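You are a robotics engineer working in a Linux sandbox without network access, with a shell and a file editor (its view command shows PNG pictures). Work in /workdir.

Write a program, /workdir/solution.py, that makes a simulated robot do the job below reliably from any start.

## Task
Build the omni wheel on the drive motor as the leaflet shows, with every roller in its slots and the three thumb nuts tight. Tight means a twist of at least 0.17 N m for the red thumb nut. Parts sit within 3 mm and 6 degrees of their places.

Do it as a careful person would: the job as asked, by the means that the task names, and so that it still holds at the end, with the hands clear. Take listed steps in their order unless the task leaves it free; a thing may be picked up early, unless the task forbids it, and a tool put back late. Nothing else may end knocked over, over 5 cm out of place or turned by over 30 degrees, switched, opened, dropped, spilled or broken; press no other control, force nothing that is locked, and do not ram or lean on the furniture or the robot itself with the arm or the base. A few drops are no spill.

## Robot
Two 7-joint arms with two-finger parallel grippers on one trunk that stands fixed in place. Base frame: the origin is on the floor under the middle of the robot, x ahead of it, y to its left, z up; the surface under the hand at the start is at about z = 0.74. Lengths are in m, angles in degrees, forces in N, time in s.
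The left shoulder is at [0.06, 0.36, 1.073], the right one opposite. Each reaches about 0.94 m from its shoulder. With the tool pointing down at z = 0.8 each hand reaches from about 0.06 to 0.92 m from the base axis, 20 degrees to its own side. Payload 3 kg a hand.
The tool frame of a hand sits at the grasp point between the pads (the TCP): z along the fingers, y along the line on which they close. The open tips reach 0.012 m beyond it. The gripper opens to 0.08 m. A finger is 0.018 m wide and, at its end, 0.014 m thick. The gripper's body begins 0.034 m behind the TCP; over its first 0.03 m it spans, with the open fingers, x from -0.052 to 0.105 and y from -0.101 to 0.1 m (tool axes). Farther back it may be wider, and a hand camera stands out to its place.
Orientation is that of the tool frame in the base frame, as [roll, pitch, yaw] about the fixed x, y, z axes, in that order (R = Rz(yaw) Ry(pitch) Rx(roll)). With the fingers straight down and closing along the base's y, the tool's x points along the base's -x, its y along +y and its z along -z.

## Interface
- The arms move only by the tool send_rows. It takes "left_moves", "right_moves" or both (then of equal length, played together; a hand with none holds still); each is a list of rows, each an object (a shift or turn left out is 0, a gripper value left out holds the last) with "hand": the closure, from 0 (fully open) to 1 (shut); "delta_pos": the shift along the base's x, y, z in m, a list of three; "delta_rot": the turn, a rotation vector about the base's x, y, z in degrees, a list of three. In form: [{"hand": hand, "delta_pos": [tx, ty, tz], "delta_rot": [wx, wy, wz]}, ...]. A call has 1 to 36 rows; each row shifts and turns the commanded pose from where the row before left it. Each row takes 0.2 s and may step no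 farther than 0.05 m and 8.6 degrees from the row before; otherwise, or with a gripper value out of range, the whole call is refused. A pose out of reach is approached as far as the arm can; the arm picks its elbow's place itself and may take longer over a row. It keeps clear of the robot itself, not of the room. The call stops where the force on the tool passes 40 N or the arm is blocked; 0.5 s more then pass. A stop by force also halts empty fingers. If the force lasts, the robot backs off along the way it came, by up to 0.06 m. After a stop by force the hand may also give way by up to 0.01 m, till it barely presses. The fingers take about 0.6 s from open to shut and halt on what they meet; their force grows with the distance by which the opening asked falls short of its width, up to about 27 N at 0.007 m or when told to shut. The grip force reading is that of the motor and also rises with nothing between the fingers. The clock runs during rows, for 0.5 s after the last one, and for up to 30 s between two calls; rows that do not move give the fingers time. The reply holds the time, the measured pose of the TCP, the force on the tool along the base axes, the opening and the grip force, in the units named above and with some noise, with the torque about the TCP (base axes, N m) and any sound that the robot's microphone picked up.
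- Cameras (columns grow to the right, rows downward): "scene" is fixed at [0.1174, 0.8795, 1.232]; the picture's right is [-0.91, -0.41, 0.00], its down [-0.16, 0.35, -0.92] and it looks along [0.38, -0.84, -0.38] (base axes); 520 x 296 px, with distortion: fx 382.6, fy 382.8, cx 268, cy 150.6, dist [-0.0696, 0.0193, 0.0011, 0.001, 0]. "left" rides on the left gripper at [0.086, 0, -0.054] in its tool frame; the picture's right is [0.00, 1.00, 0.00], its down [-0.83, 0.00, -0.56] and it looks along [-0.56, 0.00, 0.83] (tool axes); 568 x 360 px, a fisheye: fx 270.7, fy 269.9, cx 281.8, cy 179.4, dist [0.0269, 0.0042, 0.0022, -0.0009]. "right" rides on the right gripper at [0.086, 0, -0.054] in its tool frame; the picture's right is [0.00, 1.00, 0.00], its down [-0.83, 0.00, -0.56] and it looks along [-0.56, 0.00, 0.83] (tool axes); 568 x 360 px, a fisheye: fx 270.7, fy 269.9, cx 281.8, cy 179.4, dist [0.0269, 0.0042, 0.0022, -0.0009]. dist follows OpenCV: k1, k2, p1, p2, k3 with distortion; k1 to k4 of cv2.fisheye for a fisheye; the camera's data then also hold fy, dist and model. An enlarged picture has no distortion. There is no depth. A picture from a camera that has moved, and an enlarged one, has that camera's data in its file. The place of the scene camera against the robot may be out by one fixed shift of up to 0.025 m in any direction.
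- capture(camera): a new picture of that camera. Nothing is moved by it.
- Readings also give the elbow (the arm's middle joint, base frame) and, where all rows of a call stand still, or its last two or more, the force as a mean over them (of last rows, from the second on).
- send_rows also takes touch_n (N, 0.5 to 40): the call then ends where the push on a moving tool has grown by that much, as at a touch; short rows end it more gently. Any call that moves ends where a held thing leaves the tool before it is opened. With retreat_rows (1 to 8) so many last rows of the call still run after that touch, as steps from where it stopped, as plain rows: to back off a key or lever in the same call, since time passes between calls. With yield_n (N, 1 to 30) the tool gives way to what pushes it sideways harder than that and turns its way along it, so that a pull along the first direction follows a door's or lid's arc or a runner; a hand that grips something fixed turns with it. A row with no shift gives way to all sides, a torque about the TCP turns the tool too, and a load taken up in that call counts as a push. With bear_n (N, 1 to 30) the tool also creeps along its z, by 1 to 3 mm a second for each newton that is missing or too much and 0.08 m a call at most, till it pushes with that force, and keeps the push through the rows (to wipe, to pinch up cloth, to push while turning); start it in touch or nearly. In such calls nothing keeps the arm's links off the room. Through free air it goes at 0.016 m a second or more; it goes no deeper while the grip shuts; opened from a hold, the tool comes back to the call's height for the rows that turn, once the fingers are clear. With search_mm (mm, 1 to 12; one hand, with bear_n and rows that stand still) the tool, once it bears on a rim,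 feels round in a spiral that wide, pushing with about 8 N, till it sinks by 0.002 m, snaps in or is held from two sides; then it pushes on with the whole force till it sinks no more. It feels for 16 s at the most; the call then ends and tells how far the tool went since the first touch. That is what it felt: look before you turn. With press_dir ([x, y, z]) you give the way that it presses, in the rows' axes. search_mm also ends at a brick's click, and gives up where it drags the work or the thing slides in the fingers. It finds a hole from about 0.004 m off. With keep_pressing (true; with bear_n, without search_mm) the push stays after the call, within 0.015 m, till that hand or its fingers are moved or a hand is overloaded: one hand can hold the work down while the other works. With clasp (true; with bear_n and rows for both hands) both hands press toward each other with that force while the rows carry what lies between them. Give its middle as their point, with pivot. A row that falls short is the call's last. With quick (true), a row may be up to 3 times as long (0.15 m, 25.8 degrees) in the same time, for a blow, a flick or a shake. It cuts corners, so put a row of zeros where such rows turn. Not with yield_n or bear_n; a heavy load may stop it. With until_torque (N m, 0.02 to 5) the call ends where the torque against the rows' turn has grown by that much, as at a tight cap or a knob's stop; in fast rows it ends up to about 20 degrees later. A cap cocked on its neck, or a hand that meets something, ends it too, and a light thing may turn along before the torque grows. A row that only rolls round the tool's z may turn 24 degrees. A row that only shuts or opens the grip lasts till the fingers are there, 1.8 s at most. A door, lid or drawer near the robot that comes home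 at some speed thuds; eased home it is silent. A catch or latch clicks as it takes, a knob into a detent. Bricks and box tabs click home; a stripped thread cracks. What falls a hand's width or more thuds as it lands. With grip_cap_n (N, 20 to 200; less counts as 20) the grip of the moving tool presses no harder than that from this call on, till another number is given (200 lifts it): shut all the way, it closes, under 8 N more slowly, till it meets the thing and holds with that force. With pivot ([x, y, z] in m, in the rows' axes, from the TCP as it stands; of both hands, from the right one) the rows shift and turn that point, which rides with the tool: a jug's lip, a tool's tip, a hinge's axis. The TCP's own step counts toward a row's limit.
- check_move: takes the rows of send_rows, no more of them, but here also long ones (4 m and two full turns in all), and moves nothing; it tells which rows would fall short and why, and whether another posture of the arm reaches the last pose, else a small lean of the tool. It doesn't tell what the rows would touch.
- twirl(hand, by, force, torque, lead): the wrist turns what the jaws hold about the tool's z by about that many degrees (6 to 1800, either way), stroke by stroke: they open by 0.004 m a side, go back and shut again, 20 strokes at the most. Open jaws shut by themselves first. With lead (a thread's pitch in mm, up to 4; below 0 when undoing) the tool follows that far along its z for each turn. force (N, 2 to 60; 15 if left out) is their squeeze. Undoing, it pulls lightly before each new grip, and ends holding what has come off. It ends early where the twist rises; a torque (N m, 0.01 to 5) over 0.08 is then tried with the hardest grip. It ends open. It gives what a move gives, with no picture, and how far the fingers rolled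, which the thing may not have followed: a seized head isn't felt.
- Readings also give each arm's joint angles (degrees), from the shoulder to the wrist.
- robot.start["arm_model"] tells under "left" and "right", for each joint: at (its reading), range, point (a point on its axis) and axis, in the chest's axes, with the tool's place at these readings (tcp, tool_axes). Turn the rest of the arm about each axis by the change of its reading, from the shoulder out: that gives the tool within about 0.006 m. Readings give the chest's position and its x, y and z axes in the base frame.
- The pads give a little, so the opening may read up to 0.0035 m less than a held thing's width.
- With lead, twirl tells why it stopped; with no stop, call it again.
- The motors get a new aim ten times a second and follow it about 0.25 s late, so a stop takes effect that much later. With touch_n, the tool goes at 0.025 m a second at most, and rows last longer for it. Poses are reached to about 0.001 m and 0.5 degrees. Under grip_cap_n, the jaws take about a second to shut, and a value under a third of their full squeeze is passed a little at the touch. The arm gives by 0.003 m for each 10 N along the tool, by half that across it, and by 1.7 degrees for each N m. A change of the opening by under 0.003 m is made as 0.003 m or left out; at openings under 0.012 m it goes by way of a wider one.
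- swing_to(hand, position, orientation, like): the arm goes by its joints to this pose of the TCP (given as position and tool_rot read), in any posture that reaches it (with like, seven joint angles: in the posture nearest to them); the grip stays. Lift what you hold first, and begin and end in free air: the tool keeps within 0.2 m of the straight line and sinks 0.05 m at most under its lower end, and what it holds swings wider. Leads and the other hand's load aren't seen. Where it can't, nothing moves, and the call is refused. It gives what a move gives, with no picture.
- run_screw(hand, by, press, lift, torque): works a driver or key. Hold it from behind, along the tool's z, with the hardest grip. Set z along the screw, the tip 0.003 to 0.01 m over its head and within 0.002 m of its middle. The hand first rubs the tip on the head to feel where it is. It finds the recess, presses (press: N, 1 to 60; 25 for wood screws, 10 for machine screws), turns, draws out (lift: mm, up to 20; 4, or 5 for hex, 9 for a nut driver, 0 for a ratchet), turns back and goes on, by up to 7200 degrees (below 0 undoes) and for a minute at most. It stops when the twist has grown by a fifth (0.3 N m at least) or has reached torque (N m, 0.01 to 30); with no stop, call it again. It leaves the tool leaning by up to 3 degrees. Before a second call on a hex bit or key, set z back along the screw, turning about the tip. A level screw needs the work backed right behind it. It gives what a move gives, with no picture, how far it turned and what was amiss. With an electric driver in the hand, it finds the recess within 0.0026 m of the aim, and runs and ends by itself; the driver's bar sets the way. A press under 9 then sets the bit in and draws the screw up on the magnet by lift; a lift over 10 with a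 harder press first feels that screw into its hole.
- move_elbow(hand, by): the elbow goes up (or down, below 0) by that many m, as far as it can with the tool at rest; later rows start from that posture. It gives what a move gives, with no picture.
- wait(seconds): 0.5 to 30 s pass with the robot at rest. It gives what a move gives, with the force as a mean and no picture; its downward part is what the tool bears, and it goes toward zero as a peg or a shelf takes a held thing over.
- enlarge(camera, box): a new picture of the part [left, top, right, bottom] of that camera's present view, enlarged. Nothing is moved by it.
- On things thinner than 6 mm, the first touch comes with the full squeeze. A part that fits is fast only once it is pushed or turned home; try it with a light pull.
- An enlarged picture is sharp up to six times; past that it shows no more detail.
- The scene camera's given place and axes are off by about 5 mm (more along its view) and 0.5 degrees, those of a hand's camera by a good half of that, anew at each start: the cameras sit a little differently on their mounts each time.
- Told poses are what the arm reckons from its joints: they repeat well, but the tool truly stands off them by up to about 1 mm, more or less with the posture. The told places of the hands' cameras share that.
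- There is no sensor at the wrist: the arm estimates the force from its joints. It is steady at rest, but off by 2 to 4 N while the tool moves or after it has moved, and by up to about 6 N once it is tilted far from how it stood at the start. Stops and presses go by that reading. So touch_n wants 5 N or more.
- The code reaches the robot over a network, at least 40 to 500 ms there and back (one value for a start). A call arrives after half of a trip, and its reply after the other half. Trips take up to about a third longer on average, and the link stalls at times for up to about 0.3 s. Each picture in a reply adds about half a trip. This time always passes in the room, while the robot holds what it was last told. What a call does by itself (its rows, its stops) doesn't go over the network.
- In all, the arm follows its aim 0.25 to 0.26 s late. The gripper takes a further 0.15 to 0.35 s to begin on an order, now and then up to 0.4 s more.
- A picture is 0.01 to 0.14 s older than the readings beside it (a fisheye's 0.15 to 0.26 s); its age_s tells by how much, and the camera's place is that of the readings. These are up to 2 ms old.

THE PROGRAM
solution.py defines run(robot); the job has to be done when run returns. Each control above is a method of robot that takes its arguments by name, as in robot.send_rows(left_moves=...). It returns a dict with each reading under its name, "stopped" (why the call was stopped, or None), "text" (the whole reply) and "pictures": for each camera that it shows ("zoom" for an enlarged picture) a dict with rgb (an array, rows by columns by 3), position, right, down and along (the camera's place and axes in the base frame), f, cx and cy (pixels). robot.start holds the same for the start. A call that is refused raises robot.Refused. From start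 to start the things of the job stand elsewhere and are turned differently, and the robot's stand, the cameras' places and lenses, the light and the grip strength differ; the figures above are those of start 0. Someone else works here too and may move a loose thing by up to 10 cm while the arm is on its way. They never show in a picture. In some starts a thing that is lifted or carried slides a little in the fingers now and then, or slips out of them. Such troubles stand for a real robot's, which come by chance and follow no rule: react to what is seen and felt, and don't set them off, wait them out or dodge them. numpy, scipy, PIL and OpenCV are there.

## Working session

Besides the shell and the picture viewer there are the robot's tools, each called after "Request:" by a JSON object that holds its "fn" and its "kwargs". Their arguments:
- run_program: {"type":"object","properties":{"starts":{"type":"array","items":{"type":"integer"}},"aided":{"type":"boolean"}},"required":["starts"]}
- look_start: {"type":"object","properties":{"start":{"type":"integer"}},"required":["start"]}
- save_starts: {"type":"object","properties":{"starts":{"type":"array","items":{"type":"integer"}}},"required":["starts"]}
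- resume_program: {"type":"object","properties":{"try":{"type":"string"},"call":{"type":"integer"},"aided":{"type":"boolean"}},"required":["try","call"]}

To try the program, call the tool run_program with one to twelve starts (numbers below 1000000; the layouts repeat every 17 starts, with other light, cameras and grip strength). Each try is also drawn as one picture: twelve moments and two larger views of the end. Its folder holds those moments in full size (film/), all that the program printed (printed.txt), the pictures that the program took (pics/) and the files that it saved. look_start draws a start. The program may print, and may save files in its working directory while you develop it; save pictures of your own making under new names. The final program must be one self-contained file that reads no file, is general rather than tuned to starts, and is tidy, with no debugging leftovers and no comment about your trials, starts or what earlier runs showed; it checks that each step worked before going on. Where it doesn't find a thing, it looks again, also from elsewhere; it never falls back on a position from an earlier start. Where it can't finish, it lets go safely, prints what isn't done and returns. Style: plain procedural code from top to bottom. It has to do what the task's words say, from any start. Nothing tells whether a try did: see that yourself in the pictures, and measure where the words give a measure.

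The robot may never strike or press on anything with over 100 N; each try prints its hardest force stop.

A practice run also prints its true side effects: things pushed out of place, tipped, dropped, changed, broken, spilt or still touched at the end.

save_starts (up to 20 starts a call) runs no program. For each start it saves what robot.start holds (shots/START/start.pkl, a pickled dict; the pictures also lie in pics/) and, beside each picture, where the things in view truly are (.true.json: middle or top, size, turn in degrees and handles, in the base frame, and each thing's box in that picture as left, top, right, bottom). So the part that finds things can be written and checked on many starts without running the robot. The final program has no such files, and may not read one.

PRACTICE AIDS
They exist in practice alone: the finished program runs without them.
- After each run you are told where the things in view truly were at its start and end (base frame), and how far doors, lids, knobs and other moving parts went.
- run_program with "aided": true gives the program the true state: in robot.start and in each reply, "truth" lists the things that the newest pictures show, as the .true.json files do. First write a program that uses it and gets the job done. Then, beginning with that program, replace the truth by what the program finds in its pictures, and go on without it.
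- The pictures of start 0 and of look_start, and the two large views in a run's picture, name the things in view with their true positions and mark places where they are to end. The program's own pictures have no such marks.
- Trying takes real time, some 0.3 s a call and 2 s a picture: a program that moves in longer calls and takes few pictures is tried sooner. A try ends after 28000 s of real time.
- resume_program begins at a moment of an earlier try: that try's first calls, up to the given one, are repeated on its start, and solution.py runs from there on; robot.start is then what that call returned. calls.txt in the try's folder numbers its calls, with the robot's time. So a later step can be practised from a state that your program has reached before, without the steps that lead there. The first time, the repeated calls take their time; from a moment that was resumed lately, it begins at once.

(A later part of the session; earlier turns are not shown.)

View /workdir/runs/002_start1/pics/000_scene.png

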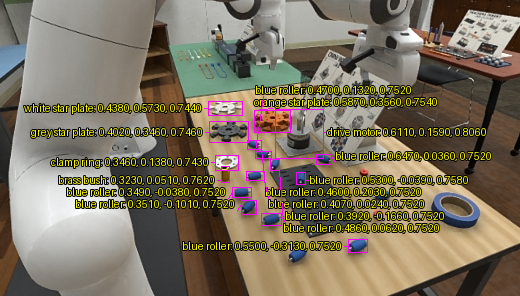

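```bash
cd /workdir && mkdir -p tmp && cat > tmp/sheet.py <<'E'
import pickle,json,numpy as np
from PIL import Image
import collections
for s in range(17):
    T={}
    th=[]
    for c in ['scene','left','right']:
        for t in json.load(open(f'shots/{s}/pics/000_{c}.true.json'))['things']:
            T[(t['name'],tuple(t['centre']))]=t
    d=pickle.load(open(f'shots/{s}/start.pkl','rb'))
    cnt=collections.Counter(k[0] for k in T)
    print(s,dict(cnt), 'scene',d['pictures']['scene']['position'], 'L',d['left_position'],'R',d['right_position'])
    for k,t in T.items():
        if 'roller' not in k[0]: print('    ',t['name'],t['centre'],t['size'],t['yaw'],t['tilt'])
    print('     rollers',[(t['centre'],t['yaw'],t['tilt']) for k,t in T.items() if 'roller' in k[0]])
for g in range(3):
    ims=[]
    for s in range(g*6,min(17,g*6+6)):
        d=pickle.load(open(f'shots/{s}/start.pkl','rb'))
        row=[np.array(Image.fromarray(d['pictures'][c]['rgb']).resize((568,360))) for c in ['scene','left','right']]
        ims.append(np.hstack(row))
    Image.fromarray(np.vstack(ims)).save(f'tmp/sheet{g}.png')
E
python3 tmp/sheet.py; python3 -c "import cv2,scipy,numpy;print(cv2.__version__,scipy.__version__,numpy.__version__)"; python3 -c "import matplotlib" ; python3 -c "import torch"; python3 -c "import sklearn"
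```

```text
0 {'drive motor': 1, 'brass bush': 1, 'grey star plate': 1, 'orange star plate': 1, 'white star plate': 1, 'clamp ring': 1, 'blue roller': 10} scene [0.1174 0.8795 1.232 ] L [0.6752, 0.1407, 1.0001] R [0.4421, -0.2681, 1.0201]
     drive motor [0.417, -0.052, 0.806] [0.13, 0.13, 0.131] 175.0 0
     brass bush [0.368, -0.184, 0.762] [0.025, 0.025, 0.044] 55.0 0
     grey star plate [0.321, 0.15, 0.746] [0.141, 0.149, 0.012] -38.0 0
     orange star plate [0.53, 0.125, 0.754] [0.149, 0.149, 0.028] -98.0 0
     white star plate [0.548, 0.357, 0.744] [0.149, 0.141, 0.008] -75.0 0
     clamp ring [0.288, -0.197, 0.743] [0.078, 0.078, 0.007] 88.0 0
     rollers [([0.631, -0.28, 0.752], 177.0, 0), ([0.266, -0.249, 0.754], 85.0, 12), ([0.343, -0.297, 0.752], 123.0, 0), ([0.514, -0.537, 0.752], -105.0, 0), ([0.54, -0.309, 0.758], -91.0, 0), ([0.661, -0.402, 0.752], -141.0, 0), ([0.608, -0.1, 0.752], -145.0, 0), ([0.369, -0.465, 0.752], -18.0, 0), ([0.29, -0.036, 0.752], -110.0, 0), ([0.575, -0.528, 0.752], 48.0, 0)]
1 {'drive motor': 1, 'brass bush': 1, 'grey star plate': 1, 'orange star plate': 1, 'white star plate': 1, 'clamp ring': 1, 'blue roller': 10} scene [ 0.2162 -0.6944  1.3037] L [0.5424, 0.288, 1.0127] R [0.6903, -0.1091, 1.0406]
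     drive motor [0.611, 0.159, 0.806] [0.13, 0.13, 0.131] -90.0 0
     brass bush [0.323, 0.051, 0.762] [0.025, 0.025, 0.044] 29.0 0
     grey star plate [0.402, 0.346, 0.746] [0.141, 0.149, 0.012] -81.0 0
     orange star plate [0.587, 0.356, 0.754] [0.149, 0.149, 0.028] -100.0 0
     white star plate [0.438, 0.573, 0.744] [0.149, 0.141, 0.008] 160.0 0
     clamp ring [0.346, 0.138, 0.743] [0.078, 0.078, 0.007] 11.0 0
     rollers [([0.46, 0.203, 0.752], 131.0, 0), ([0.392, -0.166, 0.752], 5.0, 0), ([0.407, 0.024, 0.752], 1.0, 0), ([0.349, -0.038, 0.752], -11.0, 0), ([0.55, -0.313, 0.752], 8.0, 0), ([0.53, -0.039, 0.758], -115.0, 0), ([0.486, 0.062, 0.752], 51.0, 0), ([0.647, 0.036, 0.752], 125.0, 0), ([0.47, 0.132, 0.752], 145.0, 0), ([0.351, -0.101, 0.752], -144.0, 0)]
2 {'drive motor': 1, 'brass bush': 1, 'grey star plate': 1, 'orange star plate': 1, 'white star plate': 1, 'clamp ring': 1, 'blue roller': 10} scene [ 0.093  -1.0514  1.2216] L [0.4253, 0.3287, 1.0225] R [0.68, -0.1483, 1.0491]
     drive motor [0.506, 0.169, 0.806] [0.13, 0.13, 0.131] -89.0 0
     brass bush [0.358, -0.004, 0.762] [0.025, 0.025, 0.044] -147.0 0
     grey star plate [0.4, 0.346, 0.746] [0.141, 0.149, 0.012] 10.0 0
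     orange star plate [0.599, 0.354, 0.754] [0.149, 0.149, 0.028] -94.0 0
     white star plate [0.562, 0.541, 0.744] [0.149, 0.141, 0.008] -5.0 0
     clamp ring [0.349, 0.14, 0.743] [0.078, 0.078, 0.007] -76.0 0
     rollers [([0.652, -0.011, 0.752], -121.0, 167), ([0.67, 0.195, 0.752], 176.0, 0), ([0.391, 0.061, 0.752], -92.0, 0), ([0.438, -0.306, 0.752], -142.0, 0), ([0.691, -0.224, 0.752], -71.0, 0), ([0.436, 0.004, 0.752], 71.0, 0), ([0.623, 0.096, 0.752], 54.0, 0), ([0.346, -0.094, 0.752], 65.0, 0), ([0.35, 0.139, 0.755], 107.0, 45), ([0.689, -0.012, 0.752], -53.0, 17)]
3 {'drive motor': 1, 'brass bush': 1, 'grey star plate': 1, 'orange star plate': 1, 'white star plate': 1, 'clamp ring': 1, 'blue roller': 10} scene [-0.0376 -1.228   1.3011] L [0.6615, 0.118, 1.0056] R [0.5781, -0.2876, 1.0397]
     drive motor [0.456, 0.016, 0.806] [0.13, 0.13, 0.131] -92.0 0
     brass bush [0.312, 0.325, 0.762] [0.025, 0.025, 0.044] -90.0 0
     grey star plate [0.309, 0.195, 0.746] [0.141, 0.149, 0.012] -86.0 0
     orange star plate [0.504, 0.214, 0.754] [0.149, 0.149, 0.028] -179.0 0
     white star plate [0.42, 0.459, 0.744] [0.149, 0.141, 0.008] -7.0 0
     clamp ring [0.288, -0.038, 0.743] [0.078, 0.078, 0.007] -106.0 0
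     rollers [([0.441, -0.304, 0.758], 5.0, 0), ([0.265, -0.128, 0.752], 39.0, 0), ([0.374, -0.287, 0.758], 107.0, 0), ([0.453, -0.465, 0.752], 74.0, 0), ([0.32, -0.349, 0.752], -11.0, 0), ([0.256, -0.386, 0.752], -87.0, 0), ([0.217, 0.046, 0.752], 180.0, 0), ([0.305, -0.277, 0.752], 60.0, 0), ([0.489, -0.21, 0.758], 3.0, 13), ([0.568, -0.157, 0.752], -84.0, 0)]
4 {'drive motor': 1, 'brass bush': 1, 'grey star plate': 1, 'orange star plate': 1, 'white star plate': 1, 'clamp ring': 1, 'blue roller': 10} scene [-0.0872 -0.802   1.3286] L [0.4051, 0.0672, 1.0722] R [0.5561, -0.4187, 1.0895]
     drive motor [0.564, -0.026, 0.806] [0.13, 0.13, 0.131] -88.0 0
     brass bush [0.384, -0.001, 0.762] [0.025, 0.025, 0.044] -159.0 0
     grey star plate [0.395, 0.147, 0.746] [0.141, 0.149, 0.012] 99.0 0
     orange star plate [0.616, 0.174, 0.754] [0.149, 0.149, 0.028] -132.0 0
     white star plate [0.697, 0.381, 0.744] [0.149, 0.141, 0.008] -7.0 0
     clamp ring [0.43, -0.11, 0.743] [0.078, 0.078, 0.007] -87.0 0
     rollers [([0.405, -0.345, 0.752], 145.0, 0), ([0.451, 0.006, 0.752], -141.0, 0), ([0.582, -0.13, 0.752], 164.0, 0), ([0.456, -0.497, 0.752], -162.0, 0), ([0.729, 0.017, 0.752], -38.0, 0), ([0.476, -0.215, 0.752], 175.0, 0), ([0.387, -0.205, 0.752], -64.0, 4), ([0.369, -0.159, 0.752], -39.0, 165), ([0.585, -0.318, 0.758], 140.0, 0), ([0.415, -0.282, 0.752], -171.0, 0)]
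5 {'drive motor': 1, 'brass bush': 1, 'grey star plate': 1, 'orange star plate': 1, 'white star plate': 1, 'clamp ring': 1, 'blue roller': 10} scene [-0.0121  1.0196  1.078 ] L [0.5571, 0.1922, 1.0333] R [0.6473, -0.2366, 1.0034]
     drive motor [0.421, 0.057, 0.806] [0.13, 0.13, 0.131] -88.0 0
     brass bush [0.301, 0.118, 0.762] [0.025, 0.025, 0.044] -112.0 0
     grey star plate [0.3, 0.235, 0.746] [0.141, 0.149, 0.012] -98.0 0
     orange star plate [0.482, 0.282, 0.754] [0.149, 0.149, 0.028] -93.0 0
     white star plate [0.505, 0.477, 0.744] [0.149, 0.141, 0.008] -30.0 0
     clamp ring [0.269, 0.017, 0.743] [0.078, 0.078, 0.007] -81.0 0
     rollers [([0.266, -0.2, 0.752], 140.0, 0), ([0.337, -0.262, 0.752], 110.0, 0), ([0.212, -0.125, 0.752], -106.0, 0), ([0.564, -0.127, 0.752], 87.0, 10), ([0.234, -0.266, 0.752], -18.0, 0), ([0.302, -0.328, 0.752], 179.0, 0), ([0.287, -0.06, 0.752], -130.0, 0), ([0.215, 0.048, 0.752], 53.0, 0), ([0.368, -0.145, 0.758], -81.0, 0), ([0.34, 0.027, 0.752], -107.0, 166)]
6 {'drive motor': 1, 'brass bush': 1, 'grey star plate': 1, 'orange star plate': 1, 'white star plate': 1, 'clamp ring': 1, 'blue roller': 10} scene [0.0846 0.9287 1.2927] L [0.5848, 0.1571, 1.045] R [0.5197, -0.294, 1.0251]
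     drive motor [0.537, -0.02, 0.806] [0.13, 0.13, 0.131] -80.0 0
     brass bush [0.684, -0.016, 0.762] [0.025, 0.025, 0.044] 161.0 0
     grey star plate [0.371, 0.229, 0.746] [0.141, 0.149, 0.012] 3.0 0
     orange star plate [0.554, 0.182, 0.754] [0.149, 0.149, 0.028] -103.0 0
     white star plate [0.577, 0.414, 0.744] [0.149, 0.141, 0.008] -137.0 0
     clamp ring [0.354, -0.059, 0.743] [0.078, 0.078, 0.007] -74.0 0
     rollers [([0.312, -0.09, 0.755], -135.0, 16), ([0.383, 0.094, 0.752], 151.0, 0), ([0.666, -0.268, 0.752], 84.0, 0), ([0.396, -0.271, 0.752], 104.0, 0), ([0.423, -0.181, 0.752], 10.0, 0), ([0.397, -0.388, 0.752], 16.0, 0), ([0.304, -0.233, 0.752], -80.0, 0), ([0.407, -0.052, 0.754], 1.0, 14), ([0.571, -0.233, 0.758], 0.0, 1), ([0.353, -0.183, 0.752], 100.0, 0)]
7 {'drive motor': 1, 'brass bush': 1, 'grey star plate': 1, 'orange star plate': 1, 'white star plate': 1, 'clamp ring': 1, 'blue roller': 10} scene [0.2927 0.8794 1.2127] L [0.4062, 0.06, 1.0911] R [0.4434, -0.325, 1.0373]
     drive motor [0.494, -0.029, 0.806] [0.13, 0.13, 0.131] 87.0 0
     brass bush [0.338, 0.025, 0.762] [0.025, 0.025, 0.044] -147.0 0
     grey star plate [0.387, 0.171, 0.746] [0.141, 0.149, 0.012] -121.0 0
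     orange star plate [0.579, 0.147, 0.754] [0.149, 0.149, 0.028] 178.0 0
     white star plate [0.535, 0.378, 0.744] [0.149, 0.141, 0.008] 167.0 0
     clamp ring [0.333, -0.213, 0.743] [0.078, 0.078, 0.007] -178.0 0
     rollers [([0.625, -0.04, 0.752], -20.0, 0), ([0.443, -0.353, 0.754], 164.0, 26), ([0.52, -0.531, 0.752], 138.0, 0), ([0.354, -0.348, 0.752], 104.0, 0), ([0.65, -0.396, 0.752], 64.0, 0), ([0.423, -0.27, 0.752], -15.0, 0), ([0.531, -0.278, 0.758], -27.0, 0), ([0.33, -0.054, 0.752], -101.0, 0), ([0.429, -0.508, 0.752], -133.0, 0), ([0.543, -0.189, 0.758], -74.0, 140)]
8 {'drive motor': 1, 'brass bush': 1, 'grey star plate': 1, 'orange star plate': 1, 'white star plate': 1, 'clamp ring': 1, 'blue roller': 10} scene [0.0749 1.0075 1.3332] L [0.4325, 0.2903, 1.0942] R [0.6497, -0.2213, 1.1061]
     drive motor [0.415, 0.115, 0.806] [0.13, 0.13, 0.131] -94.0 0
     brass bush [0.241, 0.149, 0.762] [0.025, 0.025, 0.044] -108.0 0
     grey star plate [0.302, 0.296, 0.746] [0.141, 0.149, 0.012] -93.0 0
     orange star plate [0.486, 0.315, 0.754] [0.149, 0.149, 0.028] -86.0 0
     white star plate [0.548, 0.524, 0.744] [0.149, 0.141, 0.008] -30.0 0
     clamp ring [0.244, 0.032, 0.743] [0.078, 0.078, 0.007] -178.0 0
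     rollers [([0.306, -0.147, 0.752], 3.0, 0), ([0.318, -0.325, 0.752], 119.0, 0), ([0.308, -0.256, 0.752], 169.0, 0), ([0.278, -0.051, 0.752], -94.0, 0), ([0.425, -0.237, 0.758], 125.0, 0), ([0.647, -0.271, 0.752], -100.0, 0), ([0.53, 0.054, 0.752], -5.0, 0), ([0.228, -0.143, 0.752], 5.0, 0), ([0.507, -0.083, 0.758], 151.0, 13), ([0.335, 0.007, 0.752], 9.0, 0)]
9 {'drive motor': 1, 'brass bush': 1, 'grey star plate': 1, 'orange star plate': 1, 'white star plate': 1, 'clamp ring': 1, 'blue roller': 10} scene [0.1739 0.9611 1.1607] L [0.542, 0.1804, 1.0923] R [0.4831, -0.2104, 1.0833]
     drive motor [0.549, 0.058, 0.806] [0.13, 0.13, 0.131] -77.0 0
     brass bush [0.392, 0.097, 0.762] [0.025, 0.025, 0.044] 75.0 0
     grey star plate [0.339, 0.227, 0.746] [0.141, 0.149, 0.012] -86.0 0
     orange star plate [0.534, 0.296, 0.754] [0.149, 0.149, 0.028] -93.0 0
     white star plate [0.346, 0.436, 0.744] [0.149, 0.141, 0.008] 17.0 0
     clamp ring [0.305, 0.009, 0.743] [0.078, 0.078, 0.007] -76.0 0
     rollers [([0.639, -0.396, 0.752], -34.0, 0), ([0.418, -0.02, 0.752], 30.0, 0), ([0.542, -0.226, 0.758], 102.0, 0), ([0.291, -0.058, 0.752], 22.0, 167), ([0.279, -0.098, 0.752], -79.0, 1), ([0.423, -0.297, 0.758], -73.0, 0), ([0.355, -0.082, 0.752], -152.0, 0), ([0.62, -0.264, 0.752], 151.0, 0), ([0.382, 0.017, 0.752], 99.0, 153), ([0.552, -0.024, 0.752], -5.0, 167)]
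10 {'drive motor': 1, 'brass bush': 1, 'grey star plate': 1, 'orange star plate': 1, 'white star plate': 1, 'clamp ring': 1, 'blue roller': 10} scene [ 0.0904 -0.8314  1.0796] L [0.6548, 0.1933, 1.0522] R [0.4801, -0.2991, 1.006]
     drive motor [0.509, 0.04, 0.806] [0.13, 0.13, 0.131] 62.0 0
     brass bush [0.393, 0.119, 0.762] [0.025, 0.025, 0.044] 88.0 0
     grey star plate [0.315, 0.26, 0.746] [0.141, 0.149, 0.012] -138.0 0
     orange star plate [0.517, 0.236, 0.754] [0.149, 0.149, 0.028] -98.0 0
     white star plate [0.525, 0.532, 0.744] [0.149, 0.141, 0.008] -114.0 0
     clamp ring [0.326, -0.002, 0.743] [0.078, 0.078, 0.007] -78.0 0
     rollers [([0.271, 0.09, 0.752], 157.0, 0), ([0.307, -0.312, 0.752], -104.0, 17), ([0.596, -0.27, 0.752], -113.0, 0), ([0.326, -0.005, 0.755], -63.0, 17), ([0.287, -0.099, 0.752], -19.0, 0), ([0.331, -0.384, 0.752], -174.0, 0), ([0.487, -0.317, 0.758], -68.0, 0), ([0.339, -0.31, 0.752], 97.0, 88), ([0.301, -0.165, 0.752], 140.0, 0), ([0.601, -0.105, 0.752], 99.0, 0)]
11 {'drive motor': 1, 'brass bush': 1, 'grey star plate': 1, 'orange star plate': 1, 'white star plate': 1, 'clamp ring': 1, 'blue roller': 10} scene [0.2072 0.9499 1.1243] L [0.5618, 0.1789, 1.0794] R [0.5423, -0.2994, 1.0604]
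     drive motor [0.592, 0.028, 0.806] [0.13, 0.13, 0.131] 91.0 0
     brass bush [0.333, 0.4, 0.762] [0.025, 0.025, 0.044] -146.0 0
     grey star plate [0.411, 0.227, 0.746] [0.141, 0.149, 0.012] -94.0 0
     orange star plate [0.596, 0.217, 0.754] [0.149, 0.149, 0.028] -103.0 0
     white star plate [0.584, 0.401, 0.744] [0.149, 0.141, 0.008] -91.0 0
     clamp ring [0.373, -0.054, 0.743] [0.078, 0.078, 0.007] 54.0 0
     rollers [([0.42, -0.413, 0.752], -168.0, 0), ([0.403, 0.048, 0.752], -72.0, 0), ([0.408, -0.261, 0.752], -92.0, 116), ([0.467, -0.087, 0.752], 55.0, 58), ([0.602, -0.33, 0.758], -121.0, 0), ([0.583, -0.47, 0.752], -125.0, 0), ([0.635, -0.125, 0.752], 79.0, 0), ([0.536, -0.079, 0.752], 3.0, 0), ([0.478, -0.005, 0.752], 72.0, 0), ([0.67, -0.371, 0.752], -81.0, 0)]
12 {'drive motor': 1, 'brass bush': 1, 'grey star plate': 1, 'orange star plate': 1, 'white star plate': 1, 'clamp ring': 1, 'blue roller': 10} scene [0.0071 0.991  1.1808] L [0.5258, 0.3717, 1.0264] R [0.5759, -0.123, 1.0968]
     drive motor [0.419, 0.102, 0.806] [0.13, 0.13, 0.131] -89.0 0
     brass bush [0.527, 0.167, 0.762] [0.025, 0.025, 0.044] -37.0 0
     grey star plate [0.298, 0.317, 0.746] [0.141, 0.149, 0.012] -91.0 0
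     orange star plate [0.516, 0.299, 0.754] [0.149, 0.149, 0.028] -175.0 0
     white star plate [0.346, 0.513, 0.744] [0.149, 0.141, 0.008] 35.0 0
     clamp ring [0.27, 0.162, 0.743] [0.078, 0.078, 0.007] -107.0 0
     rollers [([0.398, -0.407, 0.752], 164.0, 0), ([0.302, 0.014, 0.752], 55.0, 0), ([0.344, 0.013, 0.752], -121.0, 73), ([0.572, -0.068, 0.752], 72.0, 0), ([0.256, -0.255, 0.752], -36.0, 0), ([0.657, -0.191, 0.752], -62.0, 0), ([0.224, -0.101, 0.752], -99.0, 0), ([0.253, 0.19, 0.759], 36.0, 0), ([0.422, -0.265, 0.758], 120.0, 0), ([0.501, -0.198, 0.758], -178.0, 0)]
13 {'drive motor': 1, 'brass bush': 1, 'grey star plate': 1, 'orange star plate': 1, 'white star plate': 1, 'clamp ring': 1, 'blue roller': 10} scene [-0.0507  1.108   1.1164] L [0.5038, 0.3686, 1.0307] R [0.5686, -0.1984, 1.0546]
     drive motor [0.43, 0.163, 0.806] [0.13, 0.13, 0.131] -88.0 0
     brass bush [0.218, 0.452, 0.762] [0.025, 0.025, 0.044] 40.0 0
     grey star plate [0.28, 0.325, 0.746] [0.141, 0.149, 0.012] 85.0 0
     orange star plate [0.482, 0.396, 0.754] [0.149, 0.149, 0.028] -114.0 0
     white star plate [0.368, 0.621, 0.744] [0.149, 0.141, 0.008] -173.0 0
     clamp ring [0.27, 0.12, 0.743] [0.078, 0.078, 0.007] -78.0 0
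     rollers [([0.264, 0.205, 0.752], -23.0, 0), ([0.504, 0.009, 0.758], 177.0, 0), ([0.237, 0.114, 0.759], 132.0, 13), ([0.303, 0.013, 0.752], 101.0, 0), ([0.217, -0.03, 0.752], -95.0, 0), ([0.403, 0.034, 0.758], 3.0, 0), ([0.267, -0.107, 0.752], 161.0, 0), ([0.244, -0.21, 0.752], 85.0, 0), ([0.544, -0.043, 0.752], -7.0, 0), ([0.431, -0.123, 0.758], 109.0, 65)]
14 {'drive motor': 1, 'brass bush': 1, 'grey star plate': 1, 'orange star plate': 1, 'white star plate': 1, 'clamp ring': 1, 'blue roller': 10} scene [ 0.145  -0.8963  1.1136] L [0.552, 0.1527, 1.0133] R [0.4737, -0.3024, 1.0299]
     drive motor [0.468, 0.076, 0.806] [0.13, 0.13, 0.131] -7.0 0
     brass bush [0.317, -0.088, 0.762] [0.025, 0.025, 0.044] -131.0 0
     grey star plate [0.339, 0.25, 0.746] [0.141, 0.149, 0.012] -78.0 0
     orange star plate [0.546, 0.26, 0.754] [0.149, 0.149, 0.028] -9.0 0
     white star plate [0.403, 0.446, 0.744] [0.149, 0.141, 0.008] -94.0 0
     clamp ring [0.305, 0.077, 0.743] [0.078, 0.078, 0.007] -90.0 0
     rollers [([0.421, -0.255, 0.758], -137.0, 0), ([0.293, -0.306, 0.752], 67.0, 0), ([0.363, -0.416, 0.752], 59.0, 0), ([0.678, -0.401, 0.752], -69.0, 0), ([0.271, -0.183, 0.752], 99.0, 0), ([0.521, -0.443, 0.752], -13.0, 0), ([0.676, -0.215, 0.752], -57.0, 0), ([0.62, 0.061, 0.752], 41.0, 0), ([0.429, -0.16, 0.758], 103.0, 13), ([0.304, 0.072, 0.755], -141.0, 103)]
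15 {'drive motor': 1, 'brass bush': 1, 'grey star plate': 1, 'orange star plate': 1, 'white star plate': 1, 'clamp ring': 1, 'blue roller': 10} scene [0.1057 0.9139 1.295 ] L [0.4887, 0.195, 1.0536] R [0.4713, -0.2046, 1.0289]
     drive motor [0.461, 0.073, 0.806] [0.13, 0.13, 0.131] -88.0 0
     brass bush [0.357, -0.135, 0.762] [0.025, 0.025, 0.044] 36.0 0
     grey star plate [0.36, 0.249, 0.746] [0.141, 0.149, 0.012] -70.0 0
     orange star plate [0.558, 0.268, 0.754] [0.149, 0.149, 0.028] -95.0 0
     white star plate [0.371, 0.487, 0.744] [0.149, 0.141, 0.008] 123.0 0
     clamp ring [0.315, 0.015, 0.743] [0.078, 0.078, 0.007] -80.0 0
     rollers [([0.25, 0.019, 0.752], -81.0, 0), ([0.645, -0.124, 0.752], -164.0, 0), ([0.35, -0.343, 0.752], -141.0, 0), ([0.438, -0.341, 0.758], -30.0, 0), ([0.292, -0.065, 0.752], 39.0, 0), ([0.684, -0.189, 0.752], -9.0, 0), ([0.427, -0.102, 0.758], 93.0, 0), ([0.597, 0.088, 0.752], -32.0, 0), ([0.312, -0.263, 0.752], -126.0, 0), ([0.578, 0.026, 0.752], 178.0, 0)]
16 {'drive motor': 1, 'brass bush': 1, 'grey star plate': 1, 'orange star plate': 1, 'white star plate': 1, 'clamp ring': 1, 'blue roller': 10} scene [ 0.0649 -0.7654  1.2869] L [0.589, 0.1998, 1.0288] R [0.5713, -0.3851, 1.1]
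     drive motor [0.52, -0.006, 0.806] [0.13, 0.13, 0.131] -97.0 0
     brass bush [0.368, 0.055, 0.762] [0.025, 0.025, 0.044] 17.0 0
     grey star plate [0.396, 0.207, 0.746] [0.141, 0.149, 0.012] -86.0 0
     orange star plate [0.575, 0.205, 0.754] [0.149, 0.149, 0.028] -86.0 0
     white star plate [0.569, 0.416, 0.744] [0.149, 0.141, 0.008] -167.0 0
     clamp ring [0.356, -0.033, 0.743] [0.078, 0.078, 0.007] -82.0 0
     rollers [([0.406, -0.122, 0.752], -172.0, 0), ([0.552, -0.212, 0.758], -92.0, 0), ([0.639, -0.051, 0.752], 86.0, 0), ([0.429, -0.437, 0.752], -31.0, 0), ([0.708, -0.281, 0.752], -144.0, 0), ([0.685, -0.387, 0.752], 39.0, 0), ([0.571, -0.143, 0.758], 0.0, 1), ([0.646, -0.198, 0.752], -178.0, 0), ([0.339, -0.174, 0.752], 75.0, 0), ([0.408, -0.221, 0.752], 141.0, 0)]
4.12.0 1.16.1 2.3.5Traceback (most recent call last):
  File "<string>", line 1, in <module>
    import matplotlib
ModuleNotFoundError: No module named 'matplotlib'
Traceback (most recent call last):
  File "<string>", line 1, in <module>
    import torch
ModuleNotFoundError: No module named 'torch'
Traceback (most recent call last):
  File "<string>", line 1, in <module>
    import sklearn
ModuleNotFoundError: No module named 'sklearn'
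```

View /workdir/tmp/sheet0.png

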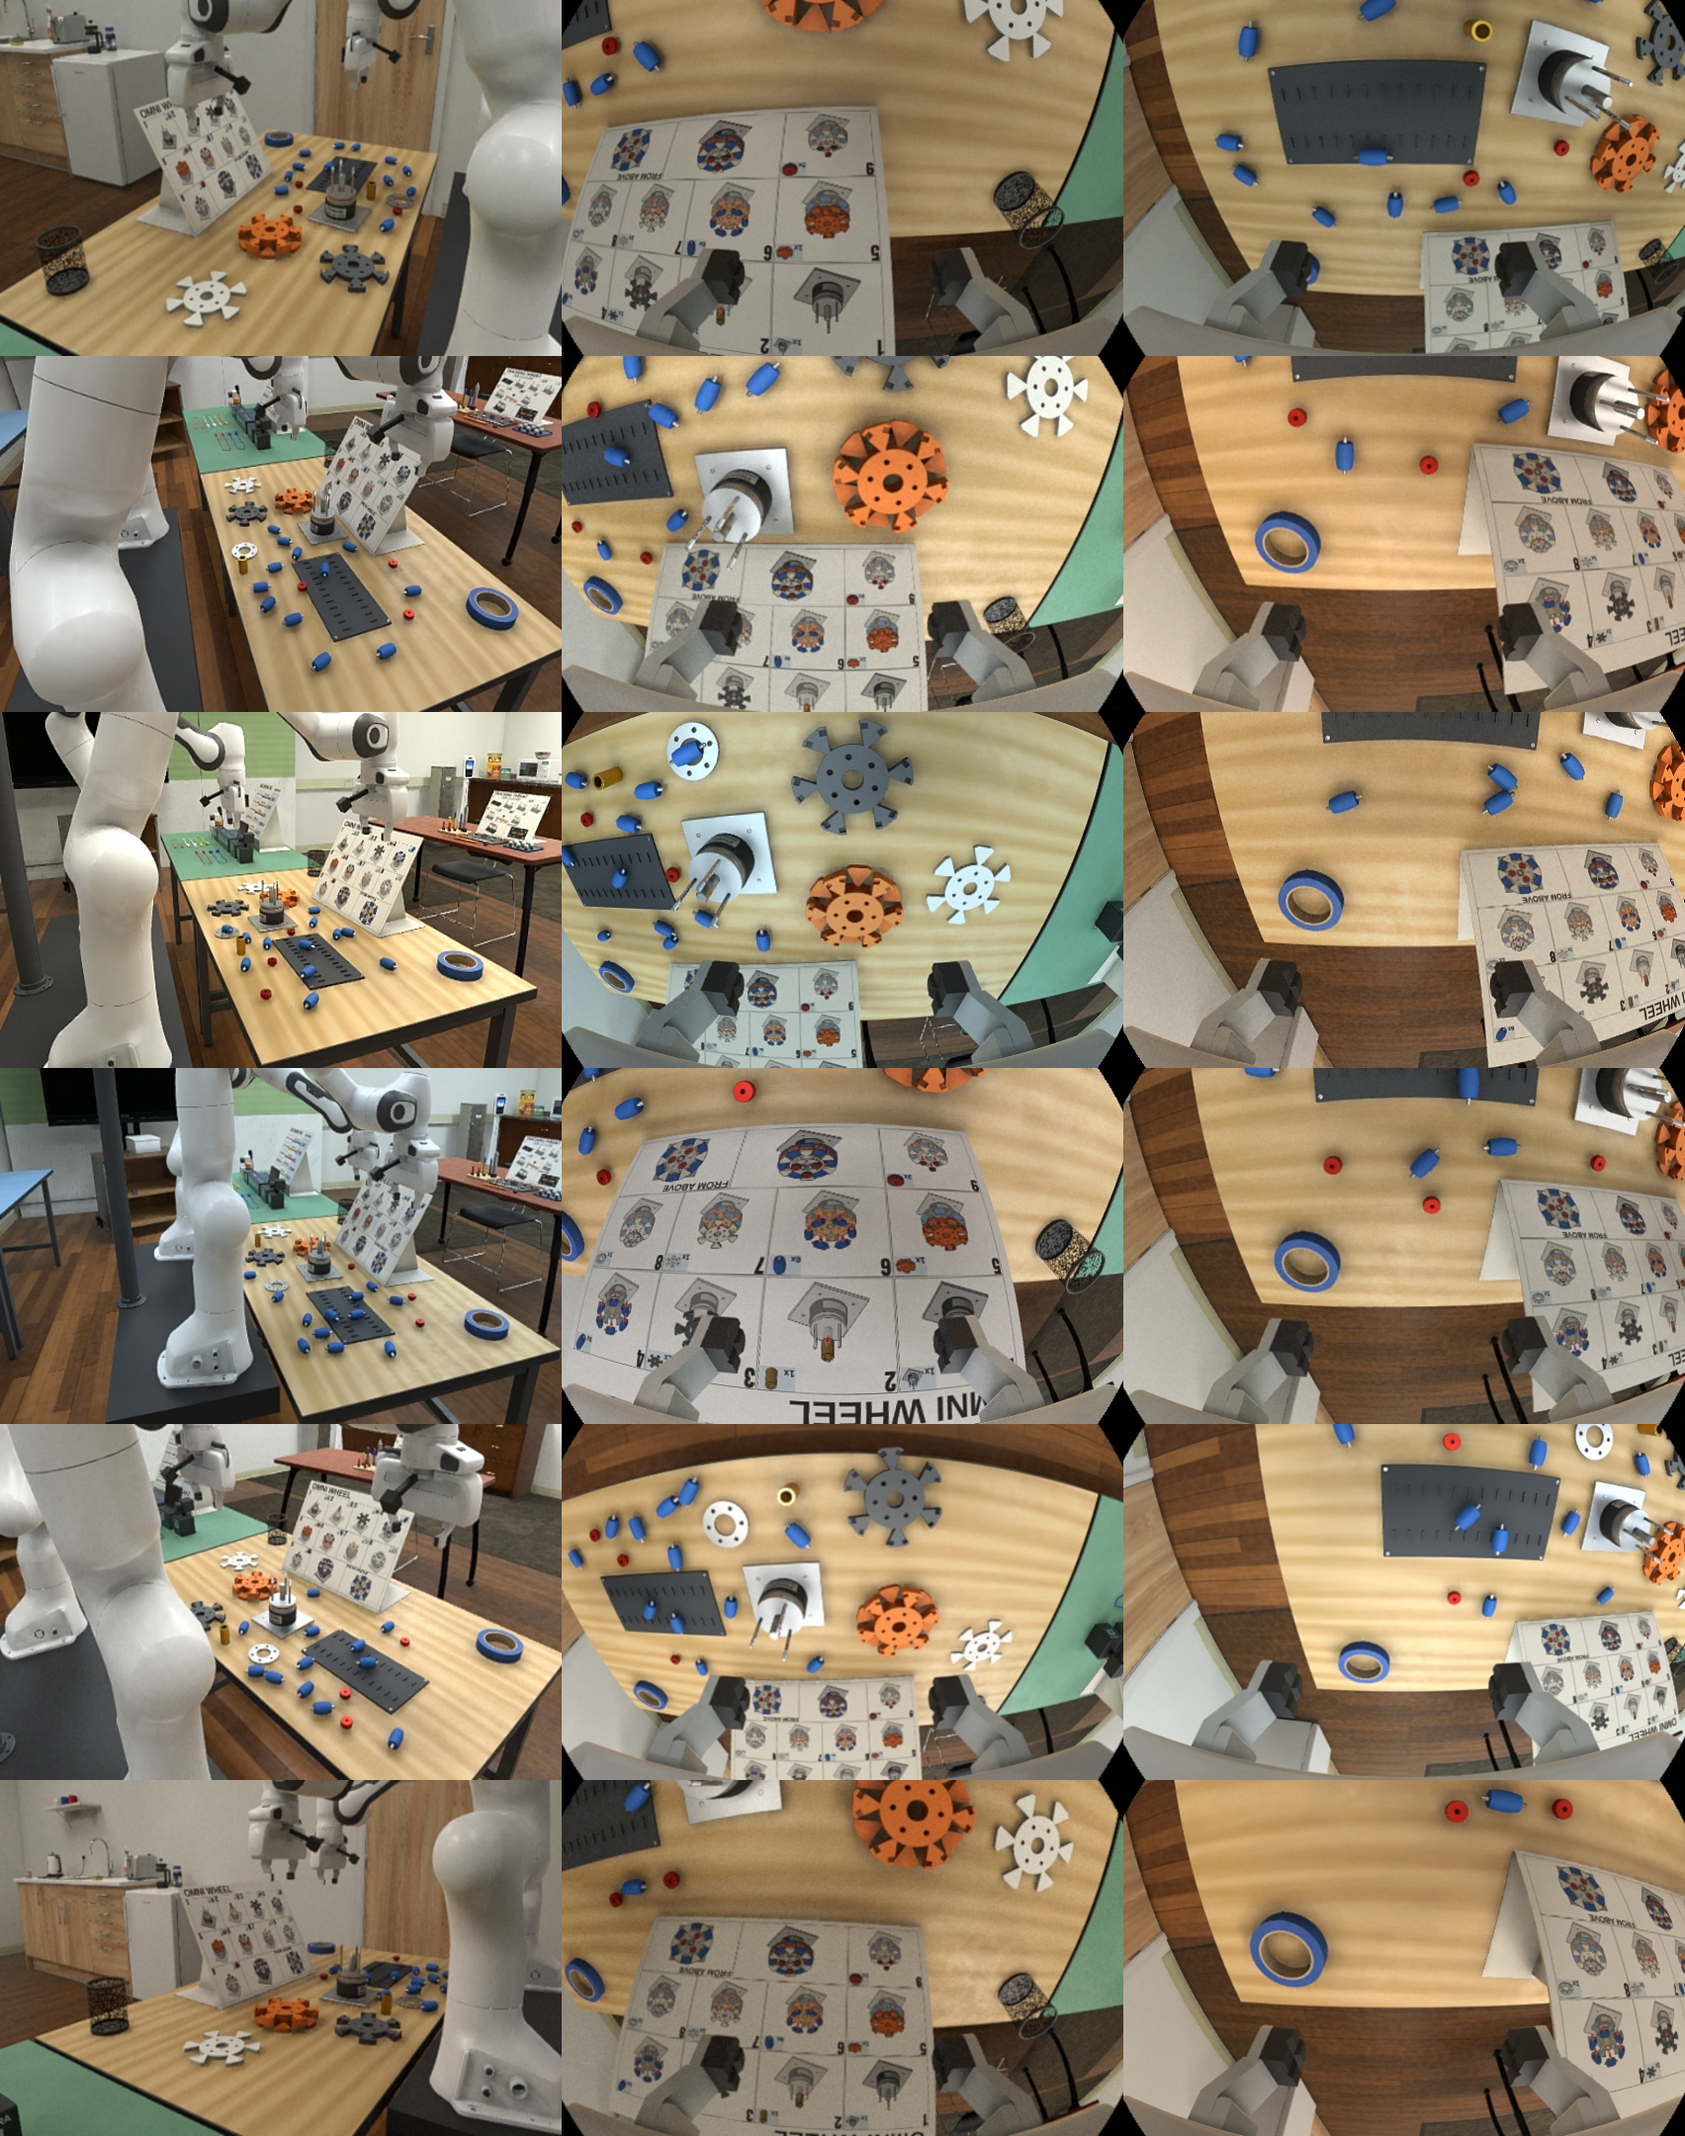

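```bash
cd /workdir && cat > solution.py <<'E'
import numpy as np, json
def run(robot):
    print(robot.start.keys())
    print(json.dumps(robot.start.get('truth'),default=str)[:6000])
    r=robot.send_rows(left_moves=[{"delta_pos":[-0.01,0,0.02]}])
    print(r['text']); print(r.keys(), r['pictures'].keys())
    for box in [[60,50,470,340],[80,50,200,130],[190,50,340,130],[320,50,440,130],[30,115,170,215],[120,115,260,215],[210,115,340,215],[320,115,460,215],[10,200,140,320],[90,200,220,320],[200,200,345,335],[330,200,470,335]]:
        r=robot.enlarge(camera='left',box=box)
        p=r['pictures']['zoom']
        print({a:(b if a!='rgb' else b.shape) for a,b in p.items()}, r.get('time_s'))
    print(r['text']); print(r.keys())
    r=robot.capture(camera='left'); print(r['text']); print(r.keys())
    r=robot.check_move(left_moves=[{"delta_pos":[0.5,0,0.02]}]); print(r)
E
```

```text
(no output)
```

Request:
{"fn": "run_program", "kwargs": {"starts": [3], "aided": true}}

```text
start 3: the program ran to its end; ended at 2 s after 15 calls; force stops 0; side effects: none; picture: runs/003_start3/film.png
truly, at the start (base frame, m): drive motor middle [0.456, 0.016, 0.806], turned -92.0 degrees; brass bush middle [0.312, 0.325, 0.762], turned -90.0 degrees; grey star plate middle [0.309, 0.195, 0.746], turned -86.0 degrees; orange star plate middle [0.504, 0.214, 0.754], turned -179.0 degrees; white star plate middle [0.42, 0.459, 0.744], turned -7.0 degrees; clamp ring middle [0.288, -0.038, 0.743], turned -106.0 degrees; blue roller middle [0.441, -0.304, 0.758], turned 5.0 degrees; blue roller middle [0.265, -0.128, 0.752], turned 39.0 degrees; blue roller middle [0.374, -0.287, 0.758], turned 107.0 degrees; blue roller middle [0.453, -0.465, 0.752],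 turned 74.0 degrees; blue roller middle [0.32, -0.349, 0.752], turned -11.0 degrees; blue roller middle [0.256, -0.386, 0.752], turned -87.0 degrees; blue roller middle [0.217, 0.046, 0.752], turned 180.0 degrees; blue roller middle [0.305, -0.277, 0.752], turned 60.0 degrees; blue roller middle [0.489, -0.21, 0.758], turned 3.0 degrees; blue roller middle [0.568, -0.157, 0.752], turned -84.0 degrees
truly, at the end (base frame, m): drive motor middle [0.456, 0.016, 0.806], turned -92.0 degrees; brass bush middle [0.312, 0.325, 0.762], turned -90.0 degrees; grey star plate middle [0.309, 0.195, 0.746], turned -86.0 degrees; orange star plate middle [0.504, 0.214, 0.754], turned -179.0 degrees; white star plate middle [0.42, 0.459, 0.744], turned -7.0 degrees; clamp ring middle [0.288, -0.038, 0.743], turned -106.0 degrees; blue roller middle [0.441, -0.304, 0.758], turned 5.0 degrees; blue roller middle [0.265, -0.128, 0.752], turned 39.0 degrees; blue roller middle [0.374, -0.287, 0.758], turned 107.0 degrees; blue roller middle [0.453, -0.465, 0.752], turned 74.0 degrees; blue roller middle [0.32, -0.349, 0.752], turned -11.0 degrees; blue roller middle [0.256, -0.386, 0.752], turned -87.0 degrees; blue roller middle [0.217, 0.046, 0.752], turned 180.0 degrees; blue roller middle [0.305, -0.277, 0.752], turned 60.0 degrees; blue roller middle [0.489, -0.21, 0.758], turned 3.0 degrees; blue roller middle [0.568, -0.157, 0.752], turned -84.0 degrees
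se from here)', 'left hand would fall short': 'row 1 (row 1: the arm is stretched; short by 0.342 m and 0.0 degrees; no clear posture reaches the last pose from here)', 'truth': [{'name': 'drive motor', 'centre': [0.456, 0.016, 0.806], 'size': [0.13, 0.13, 0.131], 'yaw': -92.0, 'tilt': 0, 'foot_top_z': [0.74, 0.871]}, {'name': 'brass bush', 'centre': [0.312, 0.325, 0.762], 'size': [0.025, 0.025, 0.044], 'yaw': -90.0, 'tilt': 0, 'foot_top_z': [0.74, 0.784]}, {'name': 'grey star plate', 'centre': [0.309, 0.195, 0.746], 'size': [0.141, 0.149, 0.012], 'yaw': -86.0, 'tilt': 0, 'foot_top_z': [0.74, 0.752]}, {'name': 'orange star plate', 'centre': [0.504, 0.214, 0.754], 'size': [0.149, 0.149, 0.028], 'yaw': -179.0, 'tilt': 0, 'foot_top_z': [0.74, 0.768]}, {'name': 'white star plate', 'centre': [0.42, 0.459, 0.744], 'size': [0.149, 0.141, 0.008], 'yaw': -7.0, 'tilt': 0, 'foot_top_z': [0.74, 0.748]}, {'name': 'clamp ring', 'centre': [0.288, -0.038, 0.743], 'size': [0.078, 0.078, 0.007], 'yaw': -106.0, 'tilt': 0, 'foot_top_z': [0.74, 0.747]}, {'name': 'blue roller', 'centre': [0.441, -0.304, 0.758], 'size': [0.054, 0.024, 0.025], 'yaw': 5.0, 'tilt': 0, 'foot_top_z': [0.746, 0.771]}, {'name': 'blue roller', 'centre': [0.265, -0.128, 0.752], 'size': [0.054, 0.024, 0.025], 'yaw': 39.0, 'tilt': 0, 'foot_top_z': [0.74, 0.765]}, {'name': 'blue roller', 'centre': [0.374, -0.287, 0.758], 'size': [0.054, 0.024, 0.025], 'yaw': 107.0, 'tilt': 0, 'foot_top_z': [0.746, 0.771]}, {'name': 'blue roller', 'centre': [0.453, -0.465, 0.752], 'size': [0.054, 0.024, 0.025], 'yaw': 74.0, 'tilt': 0, 'foot_top_z': [0.74, 0.765]}, {'name': 'blue roller', 'centre': [0.32, -0.349, 0.752], 'size': [0.054, 0.024, 0.025], 'yaw': -11.0, 'tilt': 0, 'foot_top_z': [0.74, 0.765]}, {'name': 'blue roller', 'centre': [0.256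, -0.386, 0.752], 'size': [0.054, 0.024, 0.025], 'yaw': -87.0, 'tilt': 0, 'foot_top_z': [0.74, 0.765]}, {'name': 'blue roller', 'centre': [0.217, 0.046, 0.752], 'size': [0.054, 0.024, 0.025], 'yaw': 180.0, 'tilt': 0, 'foot_top_z': [0.74, 0.765]}, {'name': 'blue roller', 'centre': [0.305, -0.277, 0.752], 'size': [0.054, 0.024, 0.025], 'yaw': 60.0, 'tilt': 0, 'foot_top_z': [0.74, 0.765]}, {'name': 'blue roller', 'centre': [0.489, -0.21, 0.758], 'size': [0.054, 0.024, 0.025], 'yaw': 3.0, 'tilt': 13, 'foot_top_z': [0.743, 0.773]}, {'name': 'blue roller', 'centre': [0.568, -0.157, 0.752], 'size': [0.054, 0.024, 0.025], 'yaw': -84.0, 'tilt': 0, 'foot_top_z': [0.74, 0.765]}], 'pictures': {}}
```

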